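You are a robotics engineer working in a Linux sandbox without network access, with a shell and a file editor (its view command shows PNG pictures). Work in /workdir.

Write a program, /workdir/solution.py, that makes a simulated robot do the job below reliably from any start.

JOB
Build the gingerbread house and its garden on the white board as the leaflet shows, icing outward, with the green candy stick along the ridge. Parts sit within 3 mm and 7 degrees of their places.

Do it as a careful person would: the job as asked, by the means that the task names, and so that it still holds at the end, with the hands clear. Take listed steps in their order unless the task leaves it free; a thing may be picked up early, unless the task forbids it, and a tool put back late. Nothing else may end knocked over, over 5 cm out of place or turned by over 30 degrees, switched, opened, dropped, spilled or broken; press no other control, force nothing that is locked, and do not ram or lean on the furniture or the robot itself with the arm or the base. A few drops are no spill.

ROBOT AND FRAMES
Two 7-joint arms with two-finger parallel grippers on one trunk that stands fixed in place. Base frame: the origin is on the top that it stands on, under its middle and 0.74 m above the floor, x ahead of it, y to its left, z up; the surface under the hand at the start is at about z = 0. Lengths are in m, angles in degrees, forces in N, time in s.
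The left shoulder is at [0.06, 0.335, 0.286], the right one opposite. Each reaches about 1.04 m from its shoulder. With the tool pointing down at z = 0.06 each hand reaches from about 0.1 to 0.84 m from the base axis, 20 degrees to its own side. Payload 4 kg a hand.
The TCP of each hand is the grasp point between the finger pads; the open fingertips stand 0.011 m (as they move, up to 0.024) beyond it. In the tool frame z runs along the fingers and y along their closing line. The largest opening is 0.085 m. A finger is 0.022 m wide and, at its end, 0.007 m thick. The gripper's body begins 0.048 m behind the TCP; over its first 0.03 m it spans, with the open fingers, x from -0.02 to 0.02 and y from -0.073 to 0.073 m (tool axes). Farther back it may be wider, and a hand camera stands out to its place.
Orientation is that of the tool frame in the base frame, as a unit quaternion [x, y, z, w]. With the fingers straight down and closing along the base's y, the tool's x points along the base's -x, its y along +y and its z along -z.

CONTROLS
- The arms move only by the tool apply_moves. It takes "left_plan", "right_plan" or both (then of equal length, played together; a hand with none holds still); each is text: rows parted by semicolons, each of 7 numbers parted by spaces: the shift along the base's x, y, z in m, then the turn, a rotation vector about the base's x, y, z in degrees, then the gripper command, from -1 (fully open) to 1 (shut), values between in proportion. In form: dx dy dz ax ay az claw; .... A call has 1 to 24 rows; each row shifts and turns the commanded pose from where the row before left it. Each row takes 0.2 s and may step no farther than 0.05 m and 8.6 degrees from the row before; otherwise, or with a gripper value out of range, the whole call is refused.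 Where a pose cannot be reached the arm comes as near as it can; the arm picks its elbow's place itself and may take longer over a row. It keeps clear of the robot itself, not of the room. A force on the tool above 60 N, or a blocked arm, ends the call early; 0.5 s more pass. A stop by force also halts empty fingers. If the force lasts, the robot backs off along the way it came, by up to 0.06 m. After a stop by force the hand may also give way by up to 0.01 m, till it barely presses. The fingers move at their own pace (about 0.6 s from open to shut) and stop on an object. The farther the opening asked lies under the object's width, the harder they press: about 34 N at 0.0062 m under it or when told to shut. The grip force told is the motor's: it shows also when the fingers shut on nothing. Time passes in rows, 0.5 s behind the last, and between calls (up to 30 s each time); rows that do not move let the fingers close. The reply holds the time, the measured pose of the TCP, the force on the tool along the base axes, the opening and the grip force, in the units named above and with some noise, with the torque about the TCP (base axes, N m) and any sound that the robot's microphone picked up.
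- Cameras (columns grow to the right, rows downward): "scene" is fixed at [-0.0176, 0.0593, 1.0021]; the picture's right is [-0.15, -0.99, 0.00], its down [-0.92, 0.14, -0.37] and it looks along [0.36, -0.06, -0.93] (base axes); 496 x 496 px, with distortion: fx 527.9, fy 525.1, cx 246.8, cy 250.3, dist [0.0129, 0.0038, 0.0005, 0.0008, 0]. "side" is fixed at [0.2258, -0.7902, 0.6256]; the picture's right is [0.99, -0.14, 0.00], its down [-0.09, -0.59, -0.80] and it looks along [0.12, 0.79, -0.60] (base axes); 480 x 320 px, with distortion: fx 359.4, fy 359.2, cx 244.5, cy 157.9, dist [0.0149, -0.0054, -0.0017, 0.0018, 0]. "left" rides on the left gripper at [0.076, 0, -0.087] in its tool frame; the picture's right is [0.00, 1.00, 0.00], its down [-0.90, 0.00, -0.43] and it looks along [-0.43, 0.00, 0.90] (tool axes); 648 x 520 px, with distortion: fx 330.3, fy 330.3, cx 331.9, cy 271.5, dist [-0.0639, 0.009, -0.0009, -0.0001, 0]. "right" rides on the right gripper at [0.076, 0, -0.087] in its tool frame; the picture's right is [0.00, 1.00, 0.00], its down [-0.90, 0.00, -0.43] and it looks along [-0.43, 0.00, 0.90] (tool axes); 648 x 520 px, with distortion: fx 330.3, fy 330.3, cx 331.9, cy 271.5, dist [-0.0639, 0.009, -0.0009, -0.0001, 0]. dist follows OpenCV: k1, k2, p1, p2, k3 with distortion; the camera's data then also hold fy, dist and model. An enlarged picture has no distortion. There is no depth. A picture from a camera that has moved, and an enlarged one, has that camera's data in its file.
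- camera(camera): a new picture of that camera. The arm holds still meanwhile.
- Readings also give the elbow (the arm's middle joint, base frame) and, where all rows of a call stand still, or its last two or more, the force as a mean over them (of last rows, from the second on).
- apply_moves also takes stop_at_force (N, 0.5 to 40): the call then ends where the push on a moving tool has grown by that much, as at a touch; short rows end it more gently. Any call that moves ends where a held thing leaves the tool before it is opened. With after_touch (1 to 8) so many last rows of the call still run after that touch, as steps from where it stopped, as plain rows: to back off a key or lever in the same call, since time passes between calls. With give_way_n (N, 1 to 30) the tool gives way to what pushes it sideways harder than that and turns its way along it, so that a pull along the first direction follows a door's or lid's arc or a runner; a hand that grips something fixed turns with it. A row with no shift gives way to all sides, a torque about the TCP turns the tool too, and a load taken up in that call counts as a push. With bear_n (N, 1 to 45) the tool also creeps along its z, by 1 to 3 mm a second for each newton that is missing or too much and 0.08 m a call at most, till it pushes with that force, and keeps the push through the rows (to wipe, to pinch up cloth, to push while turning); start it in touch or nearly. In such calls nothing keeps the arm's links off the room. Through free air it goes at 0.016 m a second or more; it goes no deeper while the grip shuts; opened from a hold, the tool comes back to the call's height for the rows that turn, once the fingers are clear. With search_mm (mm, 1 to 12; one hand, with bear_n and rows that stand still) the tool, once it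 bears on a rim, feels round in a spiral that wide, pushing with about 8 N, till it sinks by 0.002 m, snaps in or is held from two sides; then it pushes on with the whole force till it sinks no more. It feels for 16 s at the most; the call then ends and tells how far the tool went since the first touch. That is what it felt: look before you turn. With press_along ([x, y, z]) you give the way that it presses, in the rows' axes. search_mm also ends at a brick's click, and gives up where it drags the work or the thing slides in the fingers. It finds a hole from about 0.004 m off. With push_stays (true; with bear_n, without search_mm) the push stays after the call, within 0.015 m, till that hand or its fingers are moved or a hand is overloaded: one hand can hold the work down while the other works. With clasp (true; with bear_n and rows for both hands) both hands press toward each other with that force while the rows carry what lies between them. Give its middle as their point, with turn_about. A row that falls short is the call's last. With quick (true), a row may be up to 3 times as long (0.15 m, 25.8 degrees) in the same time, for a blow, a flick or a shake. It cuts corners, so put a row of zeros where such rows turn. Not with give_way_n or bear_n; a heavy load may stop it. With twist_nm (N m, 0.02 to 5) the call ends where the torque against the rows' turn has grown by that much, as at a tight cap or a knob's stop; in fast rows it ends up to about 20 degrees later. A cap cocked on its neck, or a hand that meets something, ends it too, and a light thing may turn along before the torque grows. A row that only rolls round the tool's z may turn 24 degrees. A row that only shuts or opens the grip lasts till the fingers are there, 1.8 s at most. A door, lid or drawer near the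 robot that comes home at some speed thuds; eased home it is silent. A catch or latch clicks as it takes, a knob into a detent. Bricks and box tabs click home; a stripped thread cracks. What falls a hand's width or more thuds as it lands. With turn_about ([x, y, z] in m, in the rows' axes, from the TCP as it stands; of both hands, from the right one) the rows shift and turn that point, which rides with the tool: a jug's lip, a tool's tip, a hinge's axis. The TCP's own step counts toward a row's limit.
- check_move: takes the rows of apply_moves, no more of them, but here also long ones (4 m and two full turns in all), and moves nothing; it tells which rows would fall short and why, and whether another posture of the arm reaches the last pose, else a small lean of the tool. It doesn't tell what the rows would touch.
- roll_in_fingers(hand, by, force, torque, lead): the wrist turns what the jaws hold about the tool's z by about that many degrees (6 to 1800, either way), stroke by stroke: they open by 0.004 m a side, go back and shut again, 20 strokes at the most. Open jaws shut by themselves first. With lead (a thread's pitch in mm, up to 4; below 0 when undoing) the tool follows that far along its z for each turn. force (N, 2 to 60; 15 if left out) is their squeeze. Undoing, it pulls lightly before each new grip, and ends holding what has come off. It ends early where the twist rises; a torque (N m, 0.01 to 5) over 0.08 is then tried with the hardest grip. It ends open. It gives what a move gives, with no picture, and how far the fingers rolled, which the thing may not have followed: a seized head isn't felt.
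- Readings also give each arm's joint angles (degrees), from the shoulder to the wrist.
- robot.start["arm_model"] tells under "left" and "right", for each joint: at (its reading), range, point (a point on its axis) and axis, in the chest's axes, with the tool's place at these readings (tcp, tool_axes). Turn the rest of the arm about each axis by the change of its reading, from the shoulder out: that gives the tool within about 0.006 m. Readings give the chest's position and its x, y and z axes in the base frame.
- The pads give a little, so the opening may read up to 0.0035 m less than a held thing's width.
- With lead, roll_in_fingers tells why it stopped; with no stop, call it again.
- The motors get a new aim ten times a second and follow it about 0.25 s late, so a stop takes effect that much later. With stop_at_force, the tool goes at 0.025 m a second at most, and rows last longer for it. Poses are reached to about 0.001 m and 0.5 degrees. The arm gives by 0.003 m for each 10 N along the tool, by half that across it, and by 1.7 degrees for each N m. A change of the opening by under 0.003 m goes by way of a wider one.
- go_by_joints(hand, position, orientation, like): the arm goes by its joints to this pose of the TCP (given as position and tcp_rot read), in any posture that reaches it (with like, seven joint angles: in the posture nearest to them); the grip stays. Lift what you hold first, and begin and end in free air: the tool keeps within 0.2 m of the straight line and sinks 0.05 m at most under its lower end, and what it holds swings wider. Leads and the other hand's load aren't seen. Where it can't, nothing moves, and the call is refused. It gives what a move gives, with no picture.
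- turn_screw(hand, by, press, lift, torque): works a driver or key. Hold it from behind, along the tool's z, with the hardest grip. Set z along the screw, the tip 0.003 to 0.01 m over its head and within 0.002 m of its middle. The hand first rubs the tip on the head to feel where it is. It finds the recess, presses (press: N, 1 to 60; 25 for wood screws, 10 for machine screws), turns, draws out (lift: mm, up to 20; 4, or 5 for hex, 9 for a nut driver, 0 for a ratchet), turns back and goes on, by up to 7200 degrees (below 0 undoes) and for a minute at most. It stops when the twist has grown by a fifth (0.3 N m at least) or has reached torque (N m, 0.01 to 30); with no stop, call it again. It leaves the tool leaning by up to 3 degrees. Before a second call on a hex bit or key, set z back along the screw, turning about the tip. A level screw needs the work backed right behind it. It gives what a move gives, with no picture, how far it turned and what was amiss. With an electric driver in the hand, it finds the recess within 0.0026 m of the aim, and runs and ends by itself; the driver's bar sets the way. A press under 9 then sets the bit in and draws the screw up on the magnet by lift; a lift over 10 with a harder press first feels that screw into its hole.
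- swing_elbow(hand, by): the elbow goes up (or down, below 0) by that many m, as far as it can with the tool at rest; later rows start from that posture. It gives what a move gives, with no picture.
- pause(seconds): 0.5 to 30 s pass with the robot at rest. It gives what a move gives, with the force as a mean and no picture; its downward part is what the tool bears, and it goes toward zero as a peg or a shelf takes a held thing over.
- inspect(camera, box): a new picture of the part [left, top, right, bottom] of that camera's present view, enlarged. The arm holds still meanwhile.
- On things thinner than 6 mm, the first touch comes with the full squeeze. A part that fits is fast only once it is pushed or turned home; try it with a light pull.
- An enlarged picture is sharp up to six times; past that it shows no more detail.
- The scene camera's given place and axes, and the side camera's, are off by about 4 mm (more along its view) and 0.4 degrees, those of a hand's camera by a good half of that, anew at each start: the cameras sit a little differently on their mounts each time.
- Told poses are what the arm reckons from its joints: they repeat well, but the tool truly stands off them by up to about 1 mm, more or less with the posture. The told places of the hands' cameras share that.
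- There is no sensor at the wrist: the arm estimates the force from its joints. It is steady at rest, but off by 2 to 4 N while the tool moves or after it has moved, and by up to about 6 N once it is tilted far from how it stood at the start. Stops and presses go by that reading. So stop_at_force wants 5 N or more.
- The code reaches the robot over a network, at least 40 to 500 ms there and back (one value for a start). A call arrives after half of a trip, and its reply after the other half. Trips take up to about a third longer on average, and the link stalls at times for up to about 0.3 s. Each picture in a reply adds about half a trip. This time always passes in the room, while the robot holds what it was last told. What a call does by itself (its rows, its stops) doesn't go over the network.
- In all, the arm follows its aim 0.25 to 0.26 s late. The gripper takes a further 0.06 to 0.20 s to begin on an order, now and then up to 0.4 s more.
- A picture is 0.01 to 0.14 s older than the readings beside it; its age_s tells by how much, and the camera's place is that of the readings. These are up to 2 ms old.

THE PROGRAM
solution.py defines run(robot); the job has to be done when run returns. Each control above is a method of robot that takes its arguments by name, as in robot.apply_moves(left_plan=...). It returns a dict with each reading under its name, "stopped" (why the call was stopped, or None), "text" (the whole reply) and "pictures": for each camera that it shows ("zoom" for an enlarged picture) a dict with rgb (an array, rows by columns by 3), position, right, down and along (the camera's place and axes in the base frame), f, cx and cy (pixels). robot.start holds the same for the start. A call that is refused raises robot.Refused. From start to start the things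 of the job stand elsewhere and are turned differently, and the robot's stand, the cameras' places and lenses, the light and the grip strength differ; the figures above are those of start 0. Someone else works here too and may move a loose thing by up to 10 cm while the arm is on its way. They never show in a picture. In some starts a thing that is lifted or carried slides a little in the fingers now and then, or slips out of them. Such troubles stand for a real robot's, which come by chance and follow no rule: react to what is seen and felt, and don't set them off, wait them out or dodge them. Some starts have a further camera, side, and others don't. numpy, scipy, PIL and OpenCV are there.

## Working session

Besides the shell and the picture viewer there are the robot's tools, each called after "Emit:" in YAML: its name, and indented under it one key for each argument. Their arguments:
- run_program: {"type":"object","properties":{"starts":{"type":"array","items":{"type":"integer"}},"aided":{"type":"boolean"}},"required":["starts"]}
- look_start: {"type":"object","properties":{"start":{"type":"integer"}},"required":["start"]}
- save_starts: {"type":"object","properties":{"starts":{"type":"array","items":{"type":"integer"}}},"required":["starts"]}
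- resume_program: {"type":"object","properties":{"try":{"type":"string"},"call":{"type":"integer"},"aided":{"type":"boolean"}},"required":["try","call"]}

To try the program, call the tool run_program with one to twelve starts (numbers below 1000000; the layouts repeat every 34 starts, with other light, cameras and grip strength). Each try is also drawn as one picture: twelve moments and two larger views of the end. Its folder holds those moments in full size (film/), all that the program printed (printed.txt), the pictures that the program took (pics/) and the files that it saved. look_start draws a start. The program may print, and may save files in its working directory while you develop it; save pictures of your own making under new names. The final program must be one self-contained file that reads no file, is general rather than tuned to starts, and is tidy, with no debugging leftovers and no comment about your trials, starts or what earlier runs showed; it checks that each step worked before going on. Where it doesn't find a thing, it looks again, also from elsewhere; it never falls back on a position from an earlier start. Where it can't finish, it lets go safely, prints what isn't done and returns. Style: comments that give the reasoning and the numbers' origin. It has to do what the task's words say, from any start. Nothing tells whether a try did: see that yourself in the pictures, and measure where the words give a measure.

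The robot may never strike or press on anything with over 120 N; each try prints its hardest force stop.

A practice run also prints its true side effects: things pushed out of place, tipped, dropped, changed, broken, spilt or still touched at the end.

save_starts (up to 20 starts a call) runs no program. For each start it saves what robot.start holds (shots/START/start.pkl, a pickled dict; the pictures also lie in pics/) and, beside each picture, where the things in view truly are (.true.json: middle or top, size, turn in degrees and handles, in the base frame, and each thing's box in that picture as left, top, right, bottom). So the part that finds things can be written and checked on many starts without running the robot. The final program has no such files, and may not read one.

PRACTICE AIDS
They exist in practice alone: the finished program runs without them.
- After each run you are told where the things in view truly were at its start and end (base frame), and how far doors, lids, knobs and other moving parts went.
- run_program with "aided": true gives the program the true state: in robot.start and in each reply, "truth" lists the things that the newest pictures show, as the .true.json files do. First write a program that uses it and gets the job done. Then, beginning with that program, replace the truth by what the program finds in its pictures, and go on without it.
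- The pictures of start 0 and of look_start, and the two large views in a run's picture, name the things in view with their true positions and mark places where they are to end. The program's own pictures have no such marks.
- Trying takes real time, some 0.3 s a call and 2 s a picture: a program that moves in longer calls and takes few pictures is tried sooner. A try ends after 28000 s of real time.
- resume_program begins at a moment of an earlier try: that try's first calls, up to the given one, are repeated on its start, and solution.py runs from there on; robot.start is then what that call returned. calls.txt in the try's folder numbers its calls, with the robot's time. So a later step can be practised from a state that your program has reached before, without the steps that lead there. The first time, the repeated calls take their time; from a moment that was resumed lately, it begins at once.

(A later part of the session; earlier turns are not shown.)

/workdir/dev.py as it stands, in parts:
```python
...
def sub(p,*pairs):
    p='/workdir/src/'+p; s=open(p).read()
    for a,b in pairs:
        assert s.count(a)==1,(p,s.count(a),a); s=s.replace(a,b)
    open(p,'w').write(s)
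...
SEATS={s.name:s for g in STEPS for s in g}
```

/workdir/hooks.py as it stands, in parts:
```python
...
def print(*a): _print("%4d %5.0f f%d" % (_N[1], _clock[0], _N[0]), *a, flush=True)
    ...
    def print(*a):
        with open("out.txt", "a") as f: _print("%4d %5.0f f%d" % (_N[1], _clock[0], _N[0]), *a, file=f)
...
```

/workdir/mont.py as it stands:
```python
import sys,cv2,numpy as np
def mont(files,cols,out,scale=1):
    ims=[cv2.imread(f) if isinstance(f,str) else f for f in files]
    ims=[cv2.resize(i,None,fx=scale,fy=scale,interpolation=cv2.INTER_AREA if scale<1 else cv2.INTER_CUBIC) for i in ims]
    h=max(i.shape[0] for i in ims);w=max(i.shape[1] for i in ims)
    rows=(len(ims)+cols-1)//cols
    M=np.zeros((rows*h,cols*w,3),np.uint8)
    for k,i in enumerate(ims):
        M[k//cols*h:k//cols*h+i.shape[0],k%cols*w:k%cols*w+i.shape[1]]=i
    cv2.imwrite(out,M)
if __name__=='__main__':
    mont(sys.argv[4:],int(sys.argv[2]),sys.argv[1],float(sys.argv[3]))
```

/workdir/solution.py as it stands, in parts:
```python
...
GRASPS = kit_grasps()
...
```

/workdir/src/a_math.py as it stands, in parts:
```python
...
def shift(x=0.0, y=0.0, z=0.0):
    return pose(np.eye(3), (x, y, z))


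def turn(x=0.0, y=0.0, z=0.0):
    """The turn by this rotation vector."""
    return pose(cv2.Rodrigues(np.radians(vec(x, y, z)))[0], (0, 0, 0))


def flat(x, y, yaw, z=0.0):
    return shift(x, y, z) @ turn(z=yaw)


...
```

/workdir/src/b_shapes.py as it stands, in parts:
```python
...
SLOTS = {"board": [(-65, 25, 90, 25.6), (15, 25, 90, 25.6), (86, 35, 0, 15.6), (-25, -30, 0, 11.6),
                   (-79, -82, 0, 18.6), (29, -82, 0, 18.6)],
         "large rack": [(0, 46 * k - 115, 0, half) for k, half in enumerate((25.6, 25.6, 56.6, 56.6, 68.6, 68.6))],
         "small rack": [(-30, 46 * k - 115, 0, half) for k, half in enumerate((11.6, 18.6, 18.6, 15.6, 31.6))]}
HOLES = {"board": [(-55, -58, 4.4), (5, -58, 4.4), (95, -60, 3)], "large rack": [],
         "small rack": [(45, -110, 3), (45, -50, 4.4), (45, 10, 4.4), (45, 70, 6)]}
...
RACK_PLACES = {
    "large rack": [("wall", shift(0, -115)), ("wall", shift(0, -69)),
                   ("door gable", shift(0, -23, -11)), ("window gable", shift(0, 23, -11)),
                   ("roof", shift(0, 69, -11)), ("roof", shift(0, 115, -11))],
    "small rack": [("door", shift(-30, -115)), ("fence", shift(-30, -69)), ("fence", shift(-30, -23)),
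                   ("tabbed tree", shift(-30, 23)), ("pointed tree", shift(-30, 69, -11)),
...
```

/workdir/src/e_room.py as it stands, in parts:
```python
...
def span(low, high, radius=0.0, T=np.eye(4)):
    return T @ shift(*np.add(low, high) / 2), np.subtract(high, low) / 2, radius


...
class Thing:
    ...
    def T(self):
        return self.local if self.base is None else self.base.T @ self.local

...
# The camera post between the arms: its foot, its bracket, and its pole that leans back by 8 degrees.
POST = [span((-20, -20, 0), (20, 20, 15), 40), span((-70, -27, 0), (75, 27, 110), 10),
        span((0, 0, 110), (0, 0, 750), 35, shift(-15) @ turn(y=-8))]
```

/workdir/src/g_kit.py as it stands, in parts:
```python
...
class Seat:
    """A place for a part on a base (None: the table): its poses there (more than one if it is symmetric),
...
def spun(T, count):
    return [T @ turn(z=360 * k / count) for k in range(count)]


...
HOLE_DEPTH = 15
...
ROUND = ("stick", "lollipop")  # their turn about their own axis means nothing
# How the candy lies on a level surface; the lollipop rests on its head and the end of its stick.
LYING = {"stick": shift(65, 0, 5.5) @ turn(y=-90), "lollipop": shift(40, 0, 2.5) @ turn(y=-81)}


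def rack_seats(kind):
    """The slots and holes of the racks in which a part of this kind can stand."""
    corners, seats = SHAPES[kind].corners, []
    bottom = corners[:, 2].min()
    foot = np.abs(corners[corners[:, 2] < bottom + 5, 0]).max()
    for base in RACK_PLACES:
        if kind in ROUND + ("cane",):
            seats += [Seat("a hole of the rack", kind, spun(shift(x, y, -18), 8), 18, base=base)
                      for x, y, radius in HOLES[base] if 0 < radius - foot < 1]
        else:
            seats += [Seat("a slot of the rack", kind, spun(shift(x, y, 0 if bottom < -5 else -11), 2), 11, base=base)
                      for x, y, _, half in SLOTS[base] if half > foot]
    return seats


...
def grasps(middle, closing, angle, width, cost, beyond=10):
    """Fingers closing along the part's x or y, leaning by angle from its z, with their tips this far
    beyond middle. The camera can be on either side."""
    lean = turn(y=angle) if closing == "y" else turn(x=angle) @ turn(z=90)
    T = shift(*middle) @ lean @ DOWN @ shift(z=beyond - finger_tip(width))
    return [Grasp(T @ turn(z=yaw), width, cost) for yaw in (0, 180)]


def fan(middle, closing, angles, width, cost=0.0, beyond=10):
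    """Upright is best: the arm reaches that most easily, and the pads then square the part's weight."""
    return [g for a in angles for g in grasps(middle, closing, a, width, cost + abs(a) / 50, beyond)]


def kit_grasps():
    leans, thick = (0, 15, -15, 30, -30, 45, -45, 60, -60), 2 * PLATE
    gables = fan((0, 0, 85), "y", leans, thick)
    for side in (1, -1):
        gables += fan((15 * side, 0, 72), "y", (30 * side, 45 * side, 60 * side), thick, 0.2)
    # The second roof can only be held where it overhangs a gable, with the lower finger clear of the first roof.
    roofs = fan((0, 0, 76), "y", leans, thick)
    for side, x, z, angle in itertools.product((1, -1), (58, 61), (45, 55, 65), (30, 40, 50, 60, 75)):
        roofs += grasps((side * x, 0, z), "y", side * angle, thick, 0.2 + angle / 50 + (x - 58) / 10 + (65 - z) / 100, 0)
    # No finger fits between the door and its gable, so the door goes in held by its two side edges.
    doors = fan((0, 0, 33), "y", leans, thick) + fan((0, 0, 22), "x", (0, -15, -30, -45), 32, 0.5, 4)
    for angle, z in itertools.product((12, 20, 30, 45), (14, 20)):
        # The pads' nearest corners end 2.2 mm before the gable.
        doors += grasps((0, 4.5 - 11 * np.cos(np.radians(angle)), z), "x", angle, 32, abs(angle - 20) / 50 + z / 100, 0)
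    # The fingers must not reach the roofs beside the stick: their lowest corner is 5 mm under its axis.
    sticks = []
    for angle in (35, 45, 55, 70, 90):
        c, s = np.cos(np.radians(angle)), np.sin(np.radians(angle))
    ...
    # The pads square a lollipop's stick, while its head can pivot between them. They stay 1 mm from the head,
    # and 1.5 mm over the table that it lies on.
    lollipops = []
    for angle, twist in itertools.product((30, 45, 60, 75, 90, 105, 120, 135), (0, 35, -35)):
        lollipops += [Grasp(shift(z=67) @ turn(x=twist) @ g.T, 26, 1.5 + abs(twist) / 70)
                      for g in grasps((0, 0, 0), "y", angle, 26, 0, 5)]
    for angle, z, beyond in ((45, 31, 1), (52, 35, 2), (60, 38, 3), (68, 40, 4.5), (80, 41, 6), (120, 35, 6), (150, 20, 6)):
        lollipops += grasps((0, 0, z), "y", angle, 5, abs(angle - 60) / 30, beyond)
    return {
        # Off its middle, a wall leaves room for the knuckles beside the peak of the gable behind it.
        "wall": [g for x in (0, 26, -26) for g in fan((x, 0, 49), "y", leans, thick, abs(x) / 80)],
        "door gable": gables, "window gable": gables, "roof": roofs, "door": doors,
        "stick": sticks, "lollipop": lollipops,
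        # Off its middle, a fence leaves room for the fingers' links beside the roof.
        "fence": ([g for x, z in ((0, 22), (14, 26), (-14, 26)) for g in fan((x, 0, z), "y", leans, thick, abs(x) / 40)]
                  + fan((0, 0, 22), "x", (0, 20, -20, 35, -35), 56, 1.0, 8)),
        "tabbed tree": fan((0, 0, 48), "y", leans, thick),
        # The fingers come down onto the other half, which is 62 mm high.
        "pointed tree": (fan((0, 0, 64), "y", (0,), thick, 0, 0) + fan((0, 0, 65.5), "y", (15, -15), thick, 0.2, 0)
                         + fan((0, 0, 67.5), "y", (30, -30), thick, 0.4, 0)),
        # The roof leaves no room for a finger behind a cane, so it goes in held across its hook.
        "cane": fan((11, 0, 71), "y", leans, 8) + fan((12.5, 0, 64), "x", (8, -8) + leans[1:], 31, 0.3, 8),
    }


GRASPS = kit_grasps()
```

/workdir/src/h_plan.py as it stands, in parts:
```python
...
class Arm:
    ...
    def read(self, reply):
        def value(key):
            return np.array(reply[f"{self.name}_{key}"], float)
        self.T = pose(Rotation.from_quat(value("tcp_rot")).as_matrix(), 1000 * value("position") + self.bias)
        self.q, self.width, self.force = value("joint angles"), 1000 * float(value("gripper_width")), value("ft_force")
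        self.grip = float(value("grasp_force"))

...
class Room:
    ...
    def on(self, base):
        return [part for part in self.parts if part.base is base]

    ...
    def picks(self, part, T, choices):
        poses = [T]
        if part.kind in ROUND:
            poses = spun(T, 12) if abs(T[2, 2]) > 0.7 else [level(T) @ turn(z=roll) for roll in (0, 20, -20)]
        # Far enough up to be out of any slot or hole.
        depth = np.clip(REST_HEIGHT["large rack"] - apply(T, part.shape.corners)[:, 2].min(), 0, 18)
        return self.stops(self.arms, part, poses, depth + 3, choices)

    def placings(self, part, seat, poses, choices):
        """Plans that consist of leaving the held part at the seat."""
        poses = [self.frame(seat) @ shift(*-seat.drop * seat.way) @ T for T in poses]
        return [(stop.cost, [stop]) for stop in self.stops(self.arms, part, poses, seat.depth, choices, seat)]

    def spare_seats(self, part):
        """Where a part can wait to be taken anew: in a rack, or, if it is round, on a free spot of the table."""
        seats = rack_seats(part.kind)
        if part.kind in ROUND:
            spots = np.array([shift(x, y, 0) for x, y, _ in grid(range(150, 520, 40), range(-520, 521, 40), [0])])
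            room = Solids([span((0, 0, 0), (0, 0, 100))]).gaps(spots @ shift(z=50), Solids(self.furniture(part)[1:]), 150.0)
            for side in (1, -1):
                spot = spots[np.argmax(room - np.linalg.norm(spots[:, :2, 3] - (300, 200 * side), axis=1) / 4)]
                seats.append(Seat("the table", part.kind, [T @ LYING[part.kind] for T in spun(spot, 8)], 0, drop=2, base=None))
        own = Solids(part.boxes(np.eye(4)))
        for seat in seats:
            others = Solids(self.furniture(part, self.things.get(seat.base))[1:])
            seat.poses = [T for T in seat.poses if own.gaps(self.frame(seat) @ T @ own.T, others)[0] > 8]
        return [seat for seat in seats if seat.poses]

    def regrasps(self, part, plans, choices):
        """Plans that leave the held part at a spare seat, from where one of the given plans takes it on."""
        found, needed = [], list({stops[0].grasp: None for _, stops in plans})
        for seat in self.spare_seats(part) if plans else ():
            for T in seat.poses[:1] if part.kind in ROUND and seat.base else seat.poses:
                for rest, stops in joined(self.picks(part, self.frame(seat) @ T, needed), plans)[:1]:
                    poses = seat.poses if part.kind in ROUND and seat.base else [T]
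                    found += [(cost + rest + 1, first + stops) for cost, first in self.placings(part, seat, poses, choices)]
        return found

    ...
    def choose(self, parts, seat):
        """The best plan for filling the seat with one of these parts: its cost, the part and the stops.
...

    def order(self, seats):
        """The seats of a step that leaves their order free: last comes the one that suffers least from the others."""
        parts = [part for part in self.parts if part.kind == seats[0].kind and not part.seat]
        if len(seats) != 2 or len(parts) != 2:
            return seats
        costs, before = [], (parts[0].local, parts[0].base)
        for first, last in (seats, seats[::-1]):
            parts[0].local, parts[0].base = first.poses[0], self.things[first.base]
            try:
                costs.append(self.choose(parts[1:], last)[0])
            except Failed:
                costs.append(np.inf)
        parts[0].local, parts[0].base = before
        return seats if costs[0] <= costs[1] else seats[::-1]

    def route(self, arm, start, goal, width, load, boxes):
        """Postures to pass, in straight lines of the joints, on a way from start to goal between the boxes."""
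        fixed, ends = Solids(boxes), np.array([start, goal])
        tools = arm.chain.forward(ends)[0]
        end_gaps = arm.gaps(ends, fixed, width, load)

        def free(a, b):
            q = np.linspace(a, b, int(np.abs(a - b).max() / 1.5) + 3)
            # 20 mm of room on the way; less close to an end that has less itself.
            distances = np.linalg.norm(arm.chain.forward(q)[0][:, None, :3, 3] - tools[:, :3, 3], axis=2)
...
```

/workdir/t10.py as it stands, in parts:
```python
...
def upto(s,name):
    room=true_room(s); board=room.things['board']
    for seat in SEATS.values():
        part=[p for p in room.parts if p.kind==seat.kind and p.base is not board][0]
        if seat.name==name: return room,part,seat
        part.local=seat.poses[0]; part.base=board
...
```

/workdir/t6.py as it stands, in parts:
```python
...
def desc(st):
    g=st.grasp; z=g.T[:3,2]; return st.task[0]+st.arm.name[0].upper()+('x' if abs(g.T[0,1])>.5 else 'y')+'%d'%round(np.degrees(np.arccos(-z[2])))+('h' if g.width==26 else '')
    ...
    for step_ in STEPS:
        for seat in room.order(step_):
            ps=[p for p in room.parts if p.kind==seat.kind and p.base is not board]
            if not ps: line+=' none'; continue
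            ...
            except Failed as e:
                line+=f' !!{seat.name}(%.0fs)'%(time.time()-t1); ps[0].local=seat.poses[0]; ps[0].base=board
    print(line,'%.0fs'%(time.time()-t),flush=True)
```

View /workdir/v/a.png

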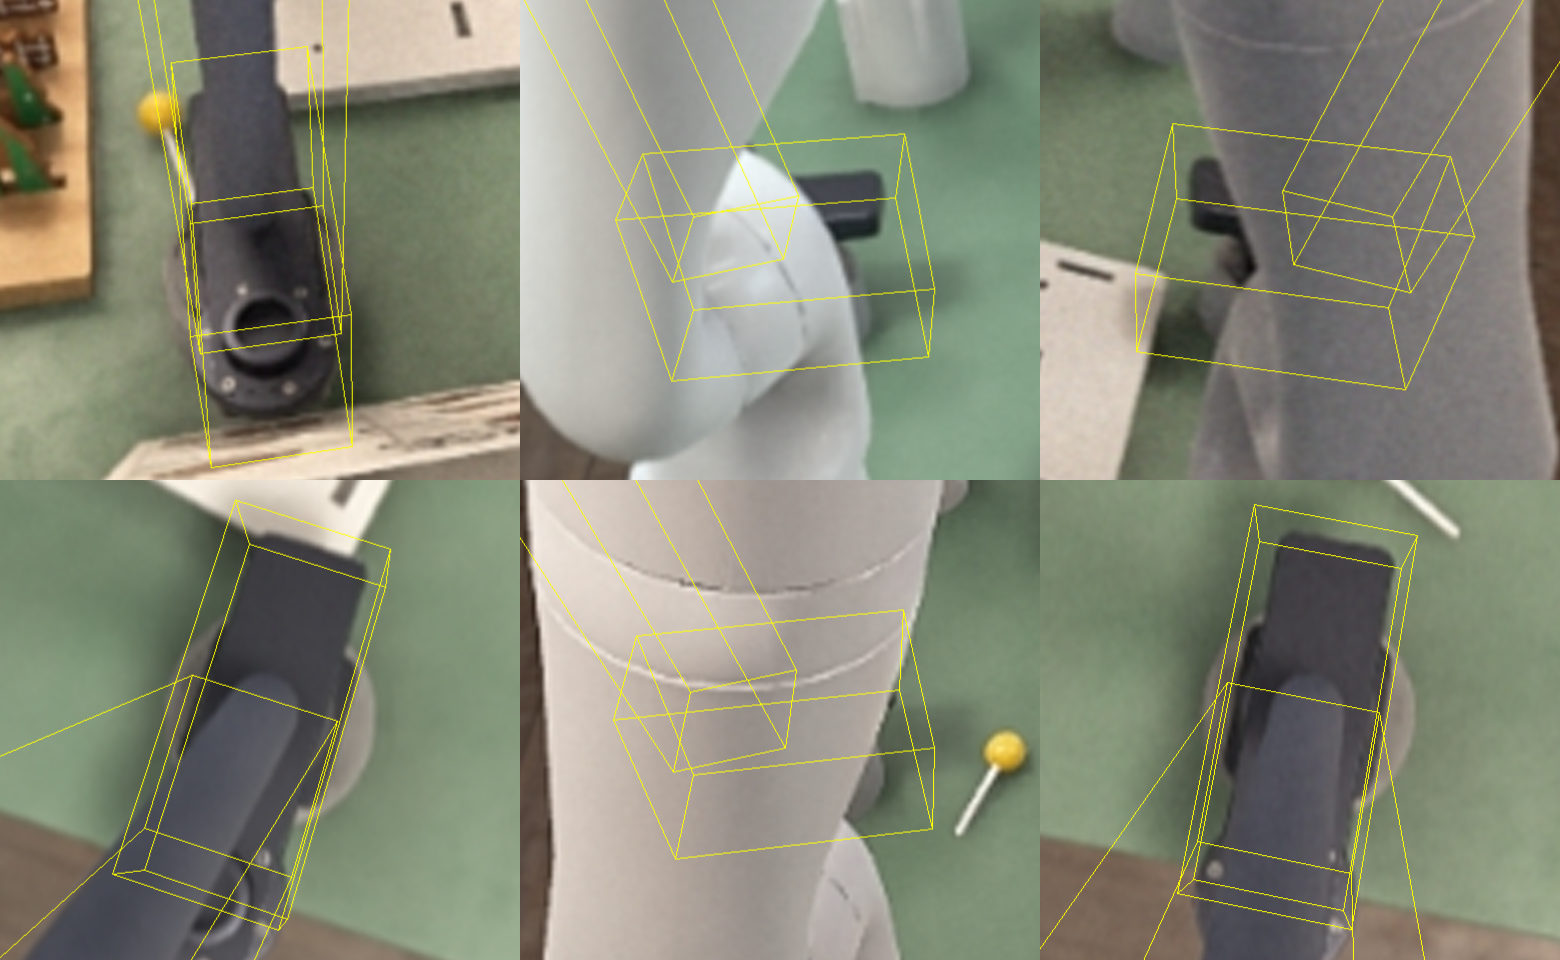

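```bash
cd /workdir && export OMP_NUM_THREADS=1 OPENBLAS_NUM_THREADS=1; python - <<'E'
from dev import *
sub('e_room.py',('''span((-70, -27, 0), (75, 27, 110), 10),
        span((0, 0, 110), (0, 0, 750), 35,''','''span((-70, -27, 0), (73, 27, 105), 3),
        span((0, 0, 110), (0, 0, 750), 28,'''))
sub('g_kit.py',('''    for side, x, z, angle in itertools.product((1, -1), (58, 61), (45, 55, 65), (30, 40, 50, 60, 75)):
        roofs += grasps((side * x, 0, z), "y", side * angle, thick, 0.2 + angle / 50 + (x - 58) / 10 + (65 - z) / 100, 0)
''','''    for x, z, angle in ((67, 30, 25), (67, 32, 30), (64, 45, 35), (61, 45, 40), (58, 50, 50), (58, 50, 60), (56, 55, 75)):
        for side in (1, -1):
            roofs += grasps((side * x, 0, z), "y", side * angle, thick, 0.4 + angle / 50 + (x - 58) / 8, 0)
'''),
('''def rack_seats(kind):
    """The slots and holes of the racks in which a part of this kind can stand."""''','''def openings_for(kind):
    """The slots and holes in which a part of this kind can stand."""'''),
('''    for base in RACK_PLACES:
        if kind in ROUND + ("cane",):
            seats += [Seat("a hole of the rack", kind, spun(shift(x, y, -18), 8), 18, base=base)
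                      for x, y, radius in HOLES[base] if 0 < radius - foot < 1]
        else:
            seats += [Seat("a slot of the rack", kind, spun(shift(x, y, 0 if bottom < -5 else -11), 2), 11, base=base)
                      for x, y, _, half in SLOTS[base] if half > foot]
''','''    for base in SLOTS:
        if kind in ROUND + ("cane",):
            depth = HOLE_DEPTH if base == "board" else 18
            seats += [Seat(f"a hole of the {base}", kind, spun(shift(x, y, -depth), 8), depth, base=base)
                      for x, y, radius in HOLES[base] if 0 < radius - foot < 1]
        else:
            seats += [Seat(f"a slot of the {base}", kind, spun(flat(x, y, yaw, 0 if bottom < -5 else -11), 2), 11, base=base)
                      for x, y, yaw, half in SLOTS[base] if half > foot]
'''))
sub('h_plan.py',('''in a rack, or, if it is round, on a free spot of the table."""
        seats = rack_seats(part.kind)''','''in a free opening or, if it is round, on the table."""
        seats = openings_for(part.kind)'''),
('''                    found += [(cost + rest + 1, first + stops)''','''                    rest += 3 if seat.base == "board" else 1
                    found += [(cost + rest, first + stops)'''))
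E
(timeout 550 python t6.py $(seq 0 16) > o1.txt 2>&1 &  timeout 550 python t6.py $(seq 17 33) > o2.txt 2>&1; wait); cat o1.txt o2.txt | sed 's/ \.//g' | sed 's/\[lollipop:[23][^]]*\]//' | grep '\[\|!'
```

```text
4: [door:5.7 tLx15,lLx15,tRx20,lRx20 1s] 6s
5: [lollipop:4.7 tRy45h,lRy45h 2s] 10s
7: [right cane:6.4 tLy30,lLy30,tLx30,lLx30 1s] 5s
8: [lollipop:5.4 tLy75h,lLy75h,tRy60,lRy60 13s] 18s
11: [door:5.0 tLy15,lLy15,tLx12,lLx12 1s] [lollipop:4.4 tRy55h,lRy55h 3s] 8s
13: [door:4.9 tRy30,lRy30,tLx20,lLx20 1s]  6s
17: [door:5.2 tLy15,lLy15,tLx20,lLx20 1s] 7s
18: [door:7.4 tRx45,lRx45,tLx20,lLx20 2s] 8s
24: [door:4.5 tRy30,lRy30,tLx20,lLx20 1s] !!right cane(1s) 8s
25: [door:6.1 tLx15,lLx15,tLx20,lLx20 1s] 8s
26: [lollipop:5.0 tRy135h,lRy135h,tRy60,lRy60 3s] 8s
28: [door:5.2 tLy30,lLy30,tLx20,lLx20 1s] [right cane:4.7 tRx45,lRx45,tLx30,lLx30 1s] 7s
33: [lollipop:4.3 tLy75h,lLy75h 3s] 9s
```

```bash
cd /workdir && export OMP_NUM_THREADS=1 OPENBLAS_NUM_THREADS=1; cat > t13.py <<'E'
from t10 import *
import collections
cnt=lambda L:dict(collections.Counter(desc(x) for x in L))
room,part,seat=upto(24,'left cane'); board=room.things['board']
canes=[p for p in room.parts if p.kind=='cane']
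for p in canes:
    print(p.T[:3,3].round(),sorted({(x.arm.name,x.grasp.width,tuple(x.grasp.T[:3,2].round(2))) for x in room.picks(p,p.T,GRASPS['cane']) if x.arm.name=='left'}))
for n in ('left cane','right cane'):
    seat=SEATS[n]; print(n,sorted({(x[1][0].arm.name,x[1][0].grasp.width,tuple(x[1][0].grasp.T[:3,2].round(2))) for x in room.placings(part,seat,seat.poses,GRASPS['cane'])}))
    for p in canes:
        try: c,_,st=room.choose([p],seat); print(c,[desc(x) for x in st],[x.seat.name for x in st if x.seat])
        except Failed as e: print(e)
E
python t13.py | sed 's/np.float64//g'
```

```text
[ 185. -543.    4.] [('left', 31, ((0.0), (-0.87), (-0.5)))]
[ 245. -539.    4.] [('left', 31, ((0.0), (-0.87), (-0.5))), ('left', 31, ((0.0), (-0.71), (-0.71)))]
left cane [('left', 31, ((0.0), (-0.71), (-0.71))), ('left', 31, ((0.0), (-0.5), (-0.87))), ('left', 31, ((0.0), (-0.26), (-0.97)))]
no arm can take it to its place
2.83544663408517 ['tLx45', 'lLx45'] ['left cane']
right cane [('left', 31, ((0.0), (0.26), (-0.97)))]
no arm can take it to its place
no arm can take it to its place
```

```bash
cd /workdir && export OMP_NUM_THREADS=1 OPENBLAS_NUM_THREADS=1; python - <<'E'
from dev import *
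sub('g_kit.py',('''        # The roof leaves no room for a finger behind a cane, so it goes in held across its hook.
        "cane": fan((11, 0, 71), "y", leans, 8) + fan((12.5, 0, 64), "x", (8, -8) + leans[1:], 31, 0.3, 8),
''','''        "cane": canes,
'''),
('''    return {
        # Off its middle, a wall''','''    # The roof leaves no room for a finger behind a cane, so it goes in held across its hook.
    canes = fan((11, 0, 71), "y", leans, 8) + fan((12.5, 0, 64), "x", (15, -15, 30, -30, 45, -45), 31, 0.3, 8)
    for side in (1, -1):
        canes += grasps((12.5, -6 * side, 64), "x", 4 * side, 31, 0.8, 8)
        # These leave 1.2 mm between the fingers and a table that the cane lies on.
        canes += [g for angle, beyond in ((45, -4.8), (60, -1.7), (90, 2.8))
                  for g in grasps((12.5, 0, 63), "x", angle * side, 31, 1.5, beyond)]
    return {
        # Off its middle, a wall'''),
('''LYING = {"stick": shift(65, 0, 5.5) @ turn(y=-90), "lollipop": shift(40, 0, 2.5) @ turn(y=-81)}''',
'''LYING = {"stick": [shift(65, 0, 5.5) @ turn(y=-90)], "lollipop": [shift(40, 0, 2.5) @ turn(y=-81)],
         "cane": [shift(50, 0, 4) @ turn(y=-90) @ turn(z=roll) for roll in (90, -90)]}'''),
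('''if kind in ROUND + ("cane",):''','''if kind in LYING:'''))
s=open('src/h_plan.py').read()
a=s.index('    def order(self'); b=s.index('    def route(self')
s=s[:a]+'''    def order(self, seats):
        """The seats of one step, each with the parts to choose from.

        Of two like parts, the first one can be in the way of the second, so all four ways are tried.
        """
        pairs = [(seat, [part for part in self.parts if part.kind == seat.kind]) for seat in seats]
        if len(pairs[0][1]) != 2 or any(part.seat for part in pairs[0][1]):
            return pairs
        options = []
        for two_seats, parts in itertools.product(*(itertools.permutations(two) for two in (seats[:2], pairs[0][1]))):
            before = parts[0].local, parts[0].base
            try:
                cost = self.choose(parts[:1], two_seats[0])[0]
                parts[0].local, parts[0].base = two_seats[0].poses[0], self.things["board"]
                options.append((cost + self.choose(parts[1:], two_seats[1])[0], two_seats, parts))
            except Failed:
                pass
            parts[0].local, parts[0].base = before
        if options:
            _, two_seats, parts = min(options, key=lambda option: option[0])
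            pairs[:2] = (two_seats[0], parts[:1]), (two_seats[1], parts)
        return pairs

'''+s[b:]
open('src/h_plan.py','w').write(s)
sub('h_plan.py',('''if it is round, on the table."""
        seats = openings_for(part.kind)
        if part.kind in ROUND:''','''if it is candy, on the table."""
        seats = openings_for(part.kind)
        if part.kind in LYING:'''),
('''                seats.append(Seat("the table", part.kind, [T @ LYING[part.kind] for T in spun(spot, 8)], 0, drop=2, base=None))''',
'''                poses = [T @ lying for T in spun(spot, 8) for lying in LYING[part.kind]]
                seats.append(Seat("the table", part.kind, poses, 0, drop=2, base=None))'''))
s=open('t6.py').read()
s=s.replace("for seat in room.order(step_):","for seat,ps in room.order(step_):").replace("ps=[p for p in room.parts if p.kind==seat.kind and p.base is not board]","ps=[p for p in ps if not p.seat]").replace("ps[0].base=board","ps[0].base=board; ps[0].seat=seat")
open('t6.py','w').write(s)
E
(timeout 570 python t6.py $(seq 0 16) > o1.txt 2>&1 &  timeout 570 python t6.py $(seq 17 33) > o2.txt 2>&1; wait); cat o1.txt o2.txt | sed 's/ \.//g' | sed 's/\[lollipop:[23][^]]*\]//' | grep '\[\|!\|rror'
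```

```text
4: [door:5.7 tLx15,lLx15,tRx20,lRx20 1s] 17s
5: [lollipop:4.7 tRy45h,lRy45h 2s] 21s
7: [right cane:5.8 tLy30,lLy30,tRy30,lRy30,tRx15,lRx15 4s] 20s
8: [lollipop:5.3 tLy105h,lLy105h,tRy52,lRy52 11s] 18s
11: [door:5.0 tLy15,lLy15,tLx12,lLx12 1s] [lollipop:4.4 tRy55h,lRy55h 3s] 12s
13: [door:4.9 tRy30,lRy30,tLx20,lLx20 1s]  9s
17: [door:5.2 tLy15,lLy15,tLx20,lLx20 1s] 8s
18: [door:7.4 tRx45,lRx45,tLx20,lLx20 2s] 18s
24: [right cane:4.7 tRx4,lRx4 2s] 63s
25: [door:6.1 tLx15,lLx15,tLx20,lLx20 1s] [right roof:5.1 tRy25,lRy25 1s] 25s
26: [lollipop:5.2 tRy135h,lRy135h,tRy60,lRy60 2s] 13s
28: [door:5.2 tLy30,lLy30,tLx20,lLx20 1s] [right cane:4.7 tRx45,lRx45,tLx30,lLx30 10s] 83s
```

```bash
cd /workdir && grep -l "left the tool" runs/*/log.txt; n=$(grep -n "left the tool" runs/013_start2/log.txt runs/010_start2/log.txt runs/009_start2/log.txt | head -3 | cut -c1-260); echo "$n"; f=$(grep -l "left the tool" runs/*/log.txt | head -1); grep -A22 "left the tool" $f | grep -E "width|grasp|sound|stopped" | head; python mont.py v/a.png 2 0.8 runs/013_start3/fits/068.jpg runs/013_start3/fits/063.jpg
```

```text
runs/010_start2/log.txt
runs/010_start8/log.txt
runs/013_start2/log.txt
runs/013_start2/log.txt:552:stopped in row 24 (left hand): the held thing left the tool; the commanded pose is now the measured one
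runs/010_start2/log.txt:1145:stopped in row 9 (right hand): the held thing left the tool; the commanded pose is now the measured one
stopped in row 9 (right hand): the held thing left the tool; the commanded pose is now the measured one
```

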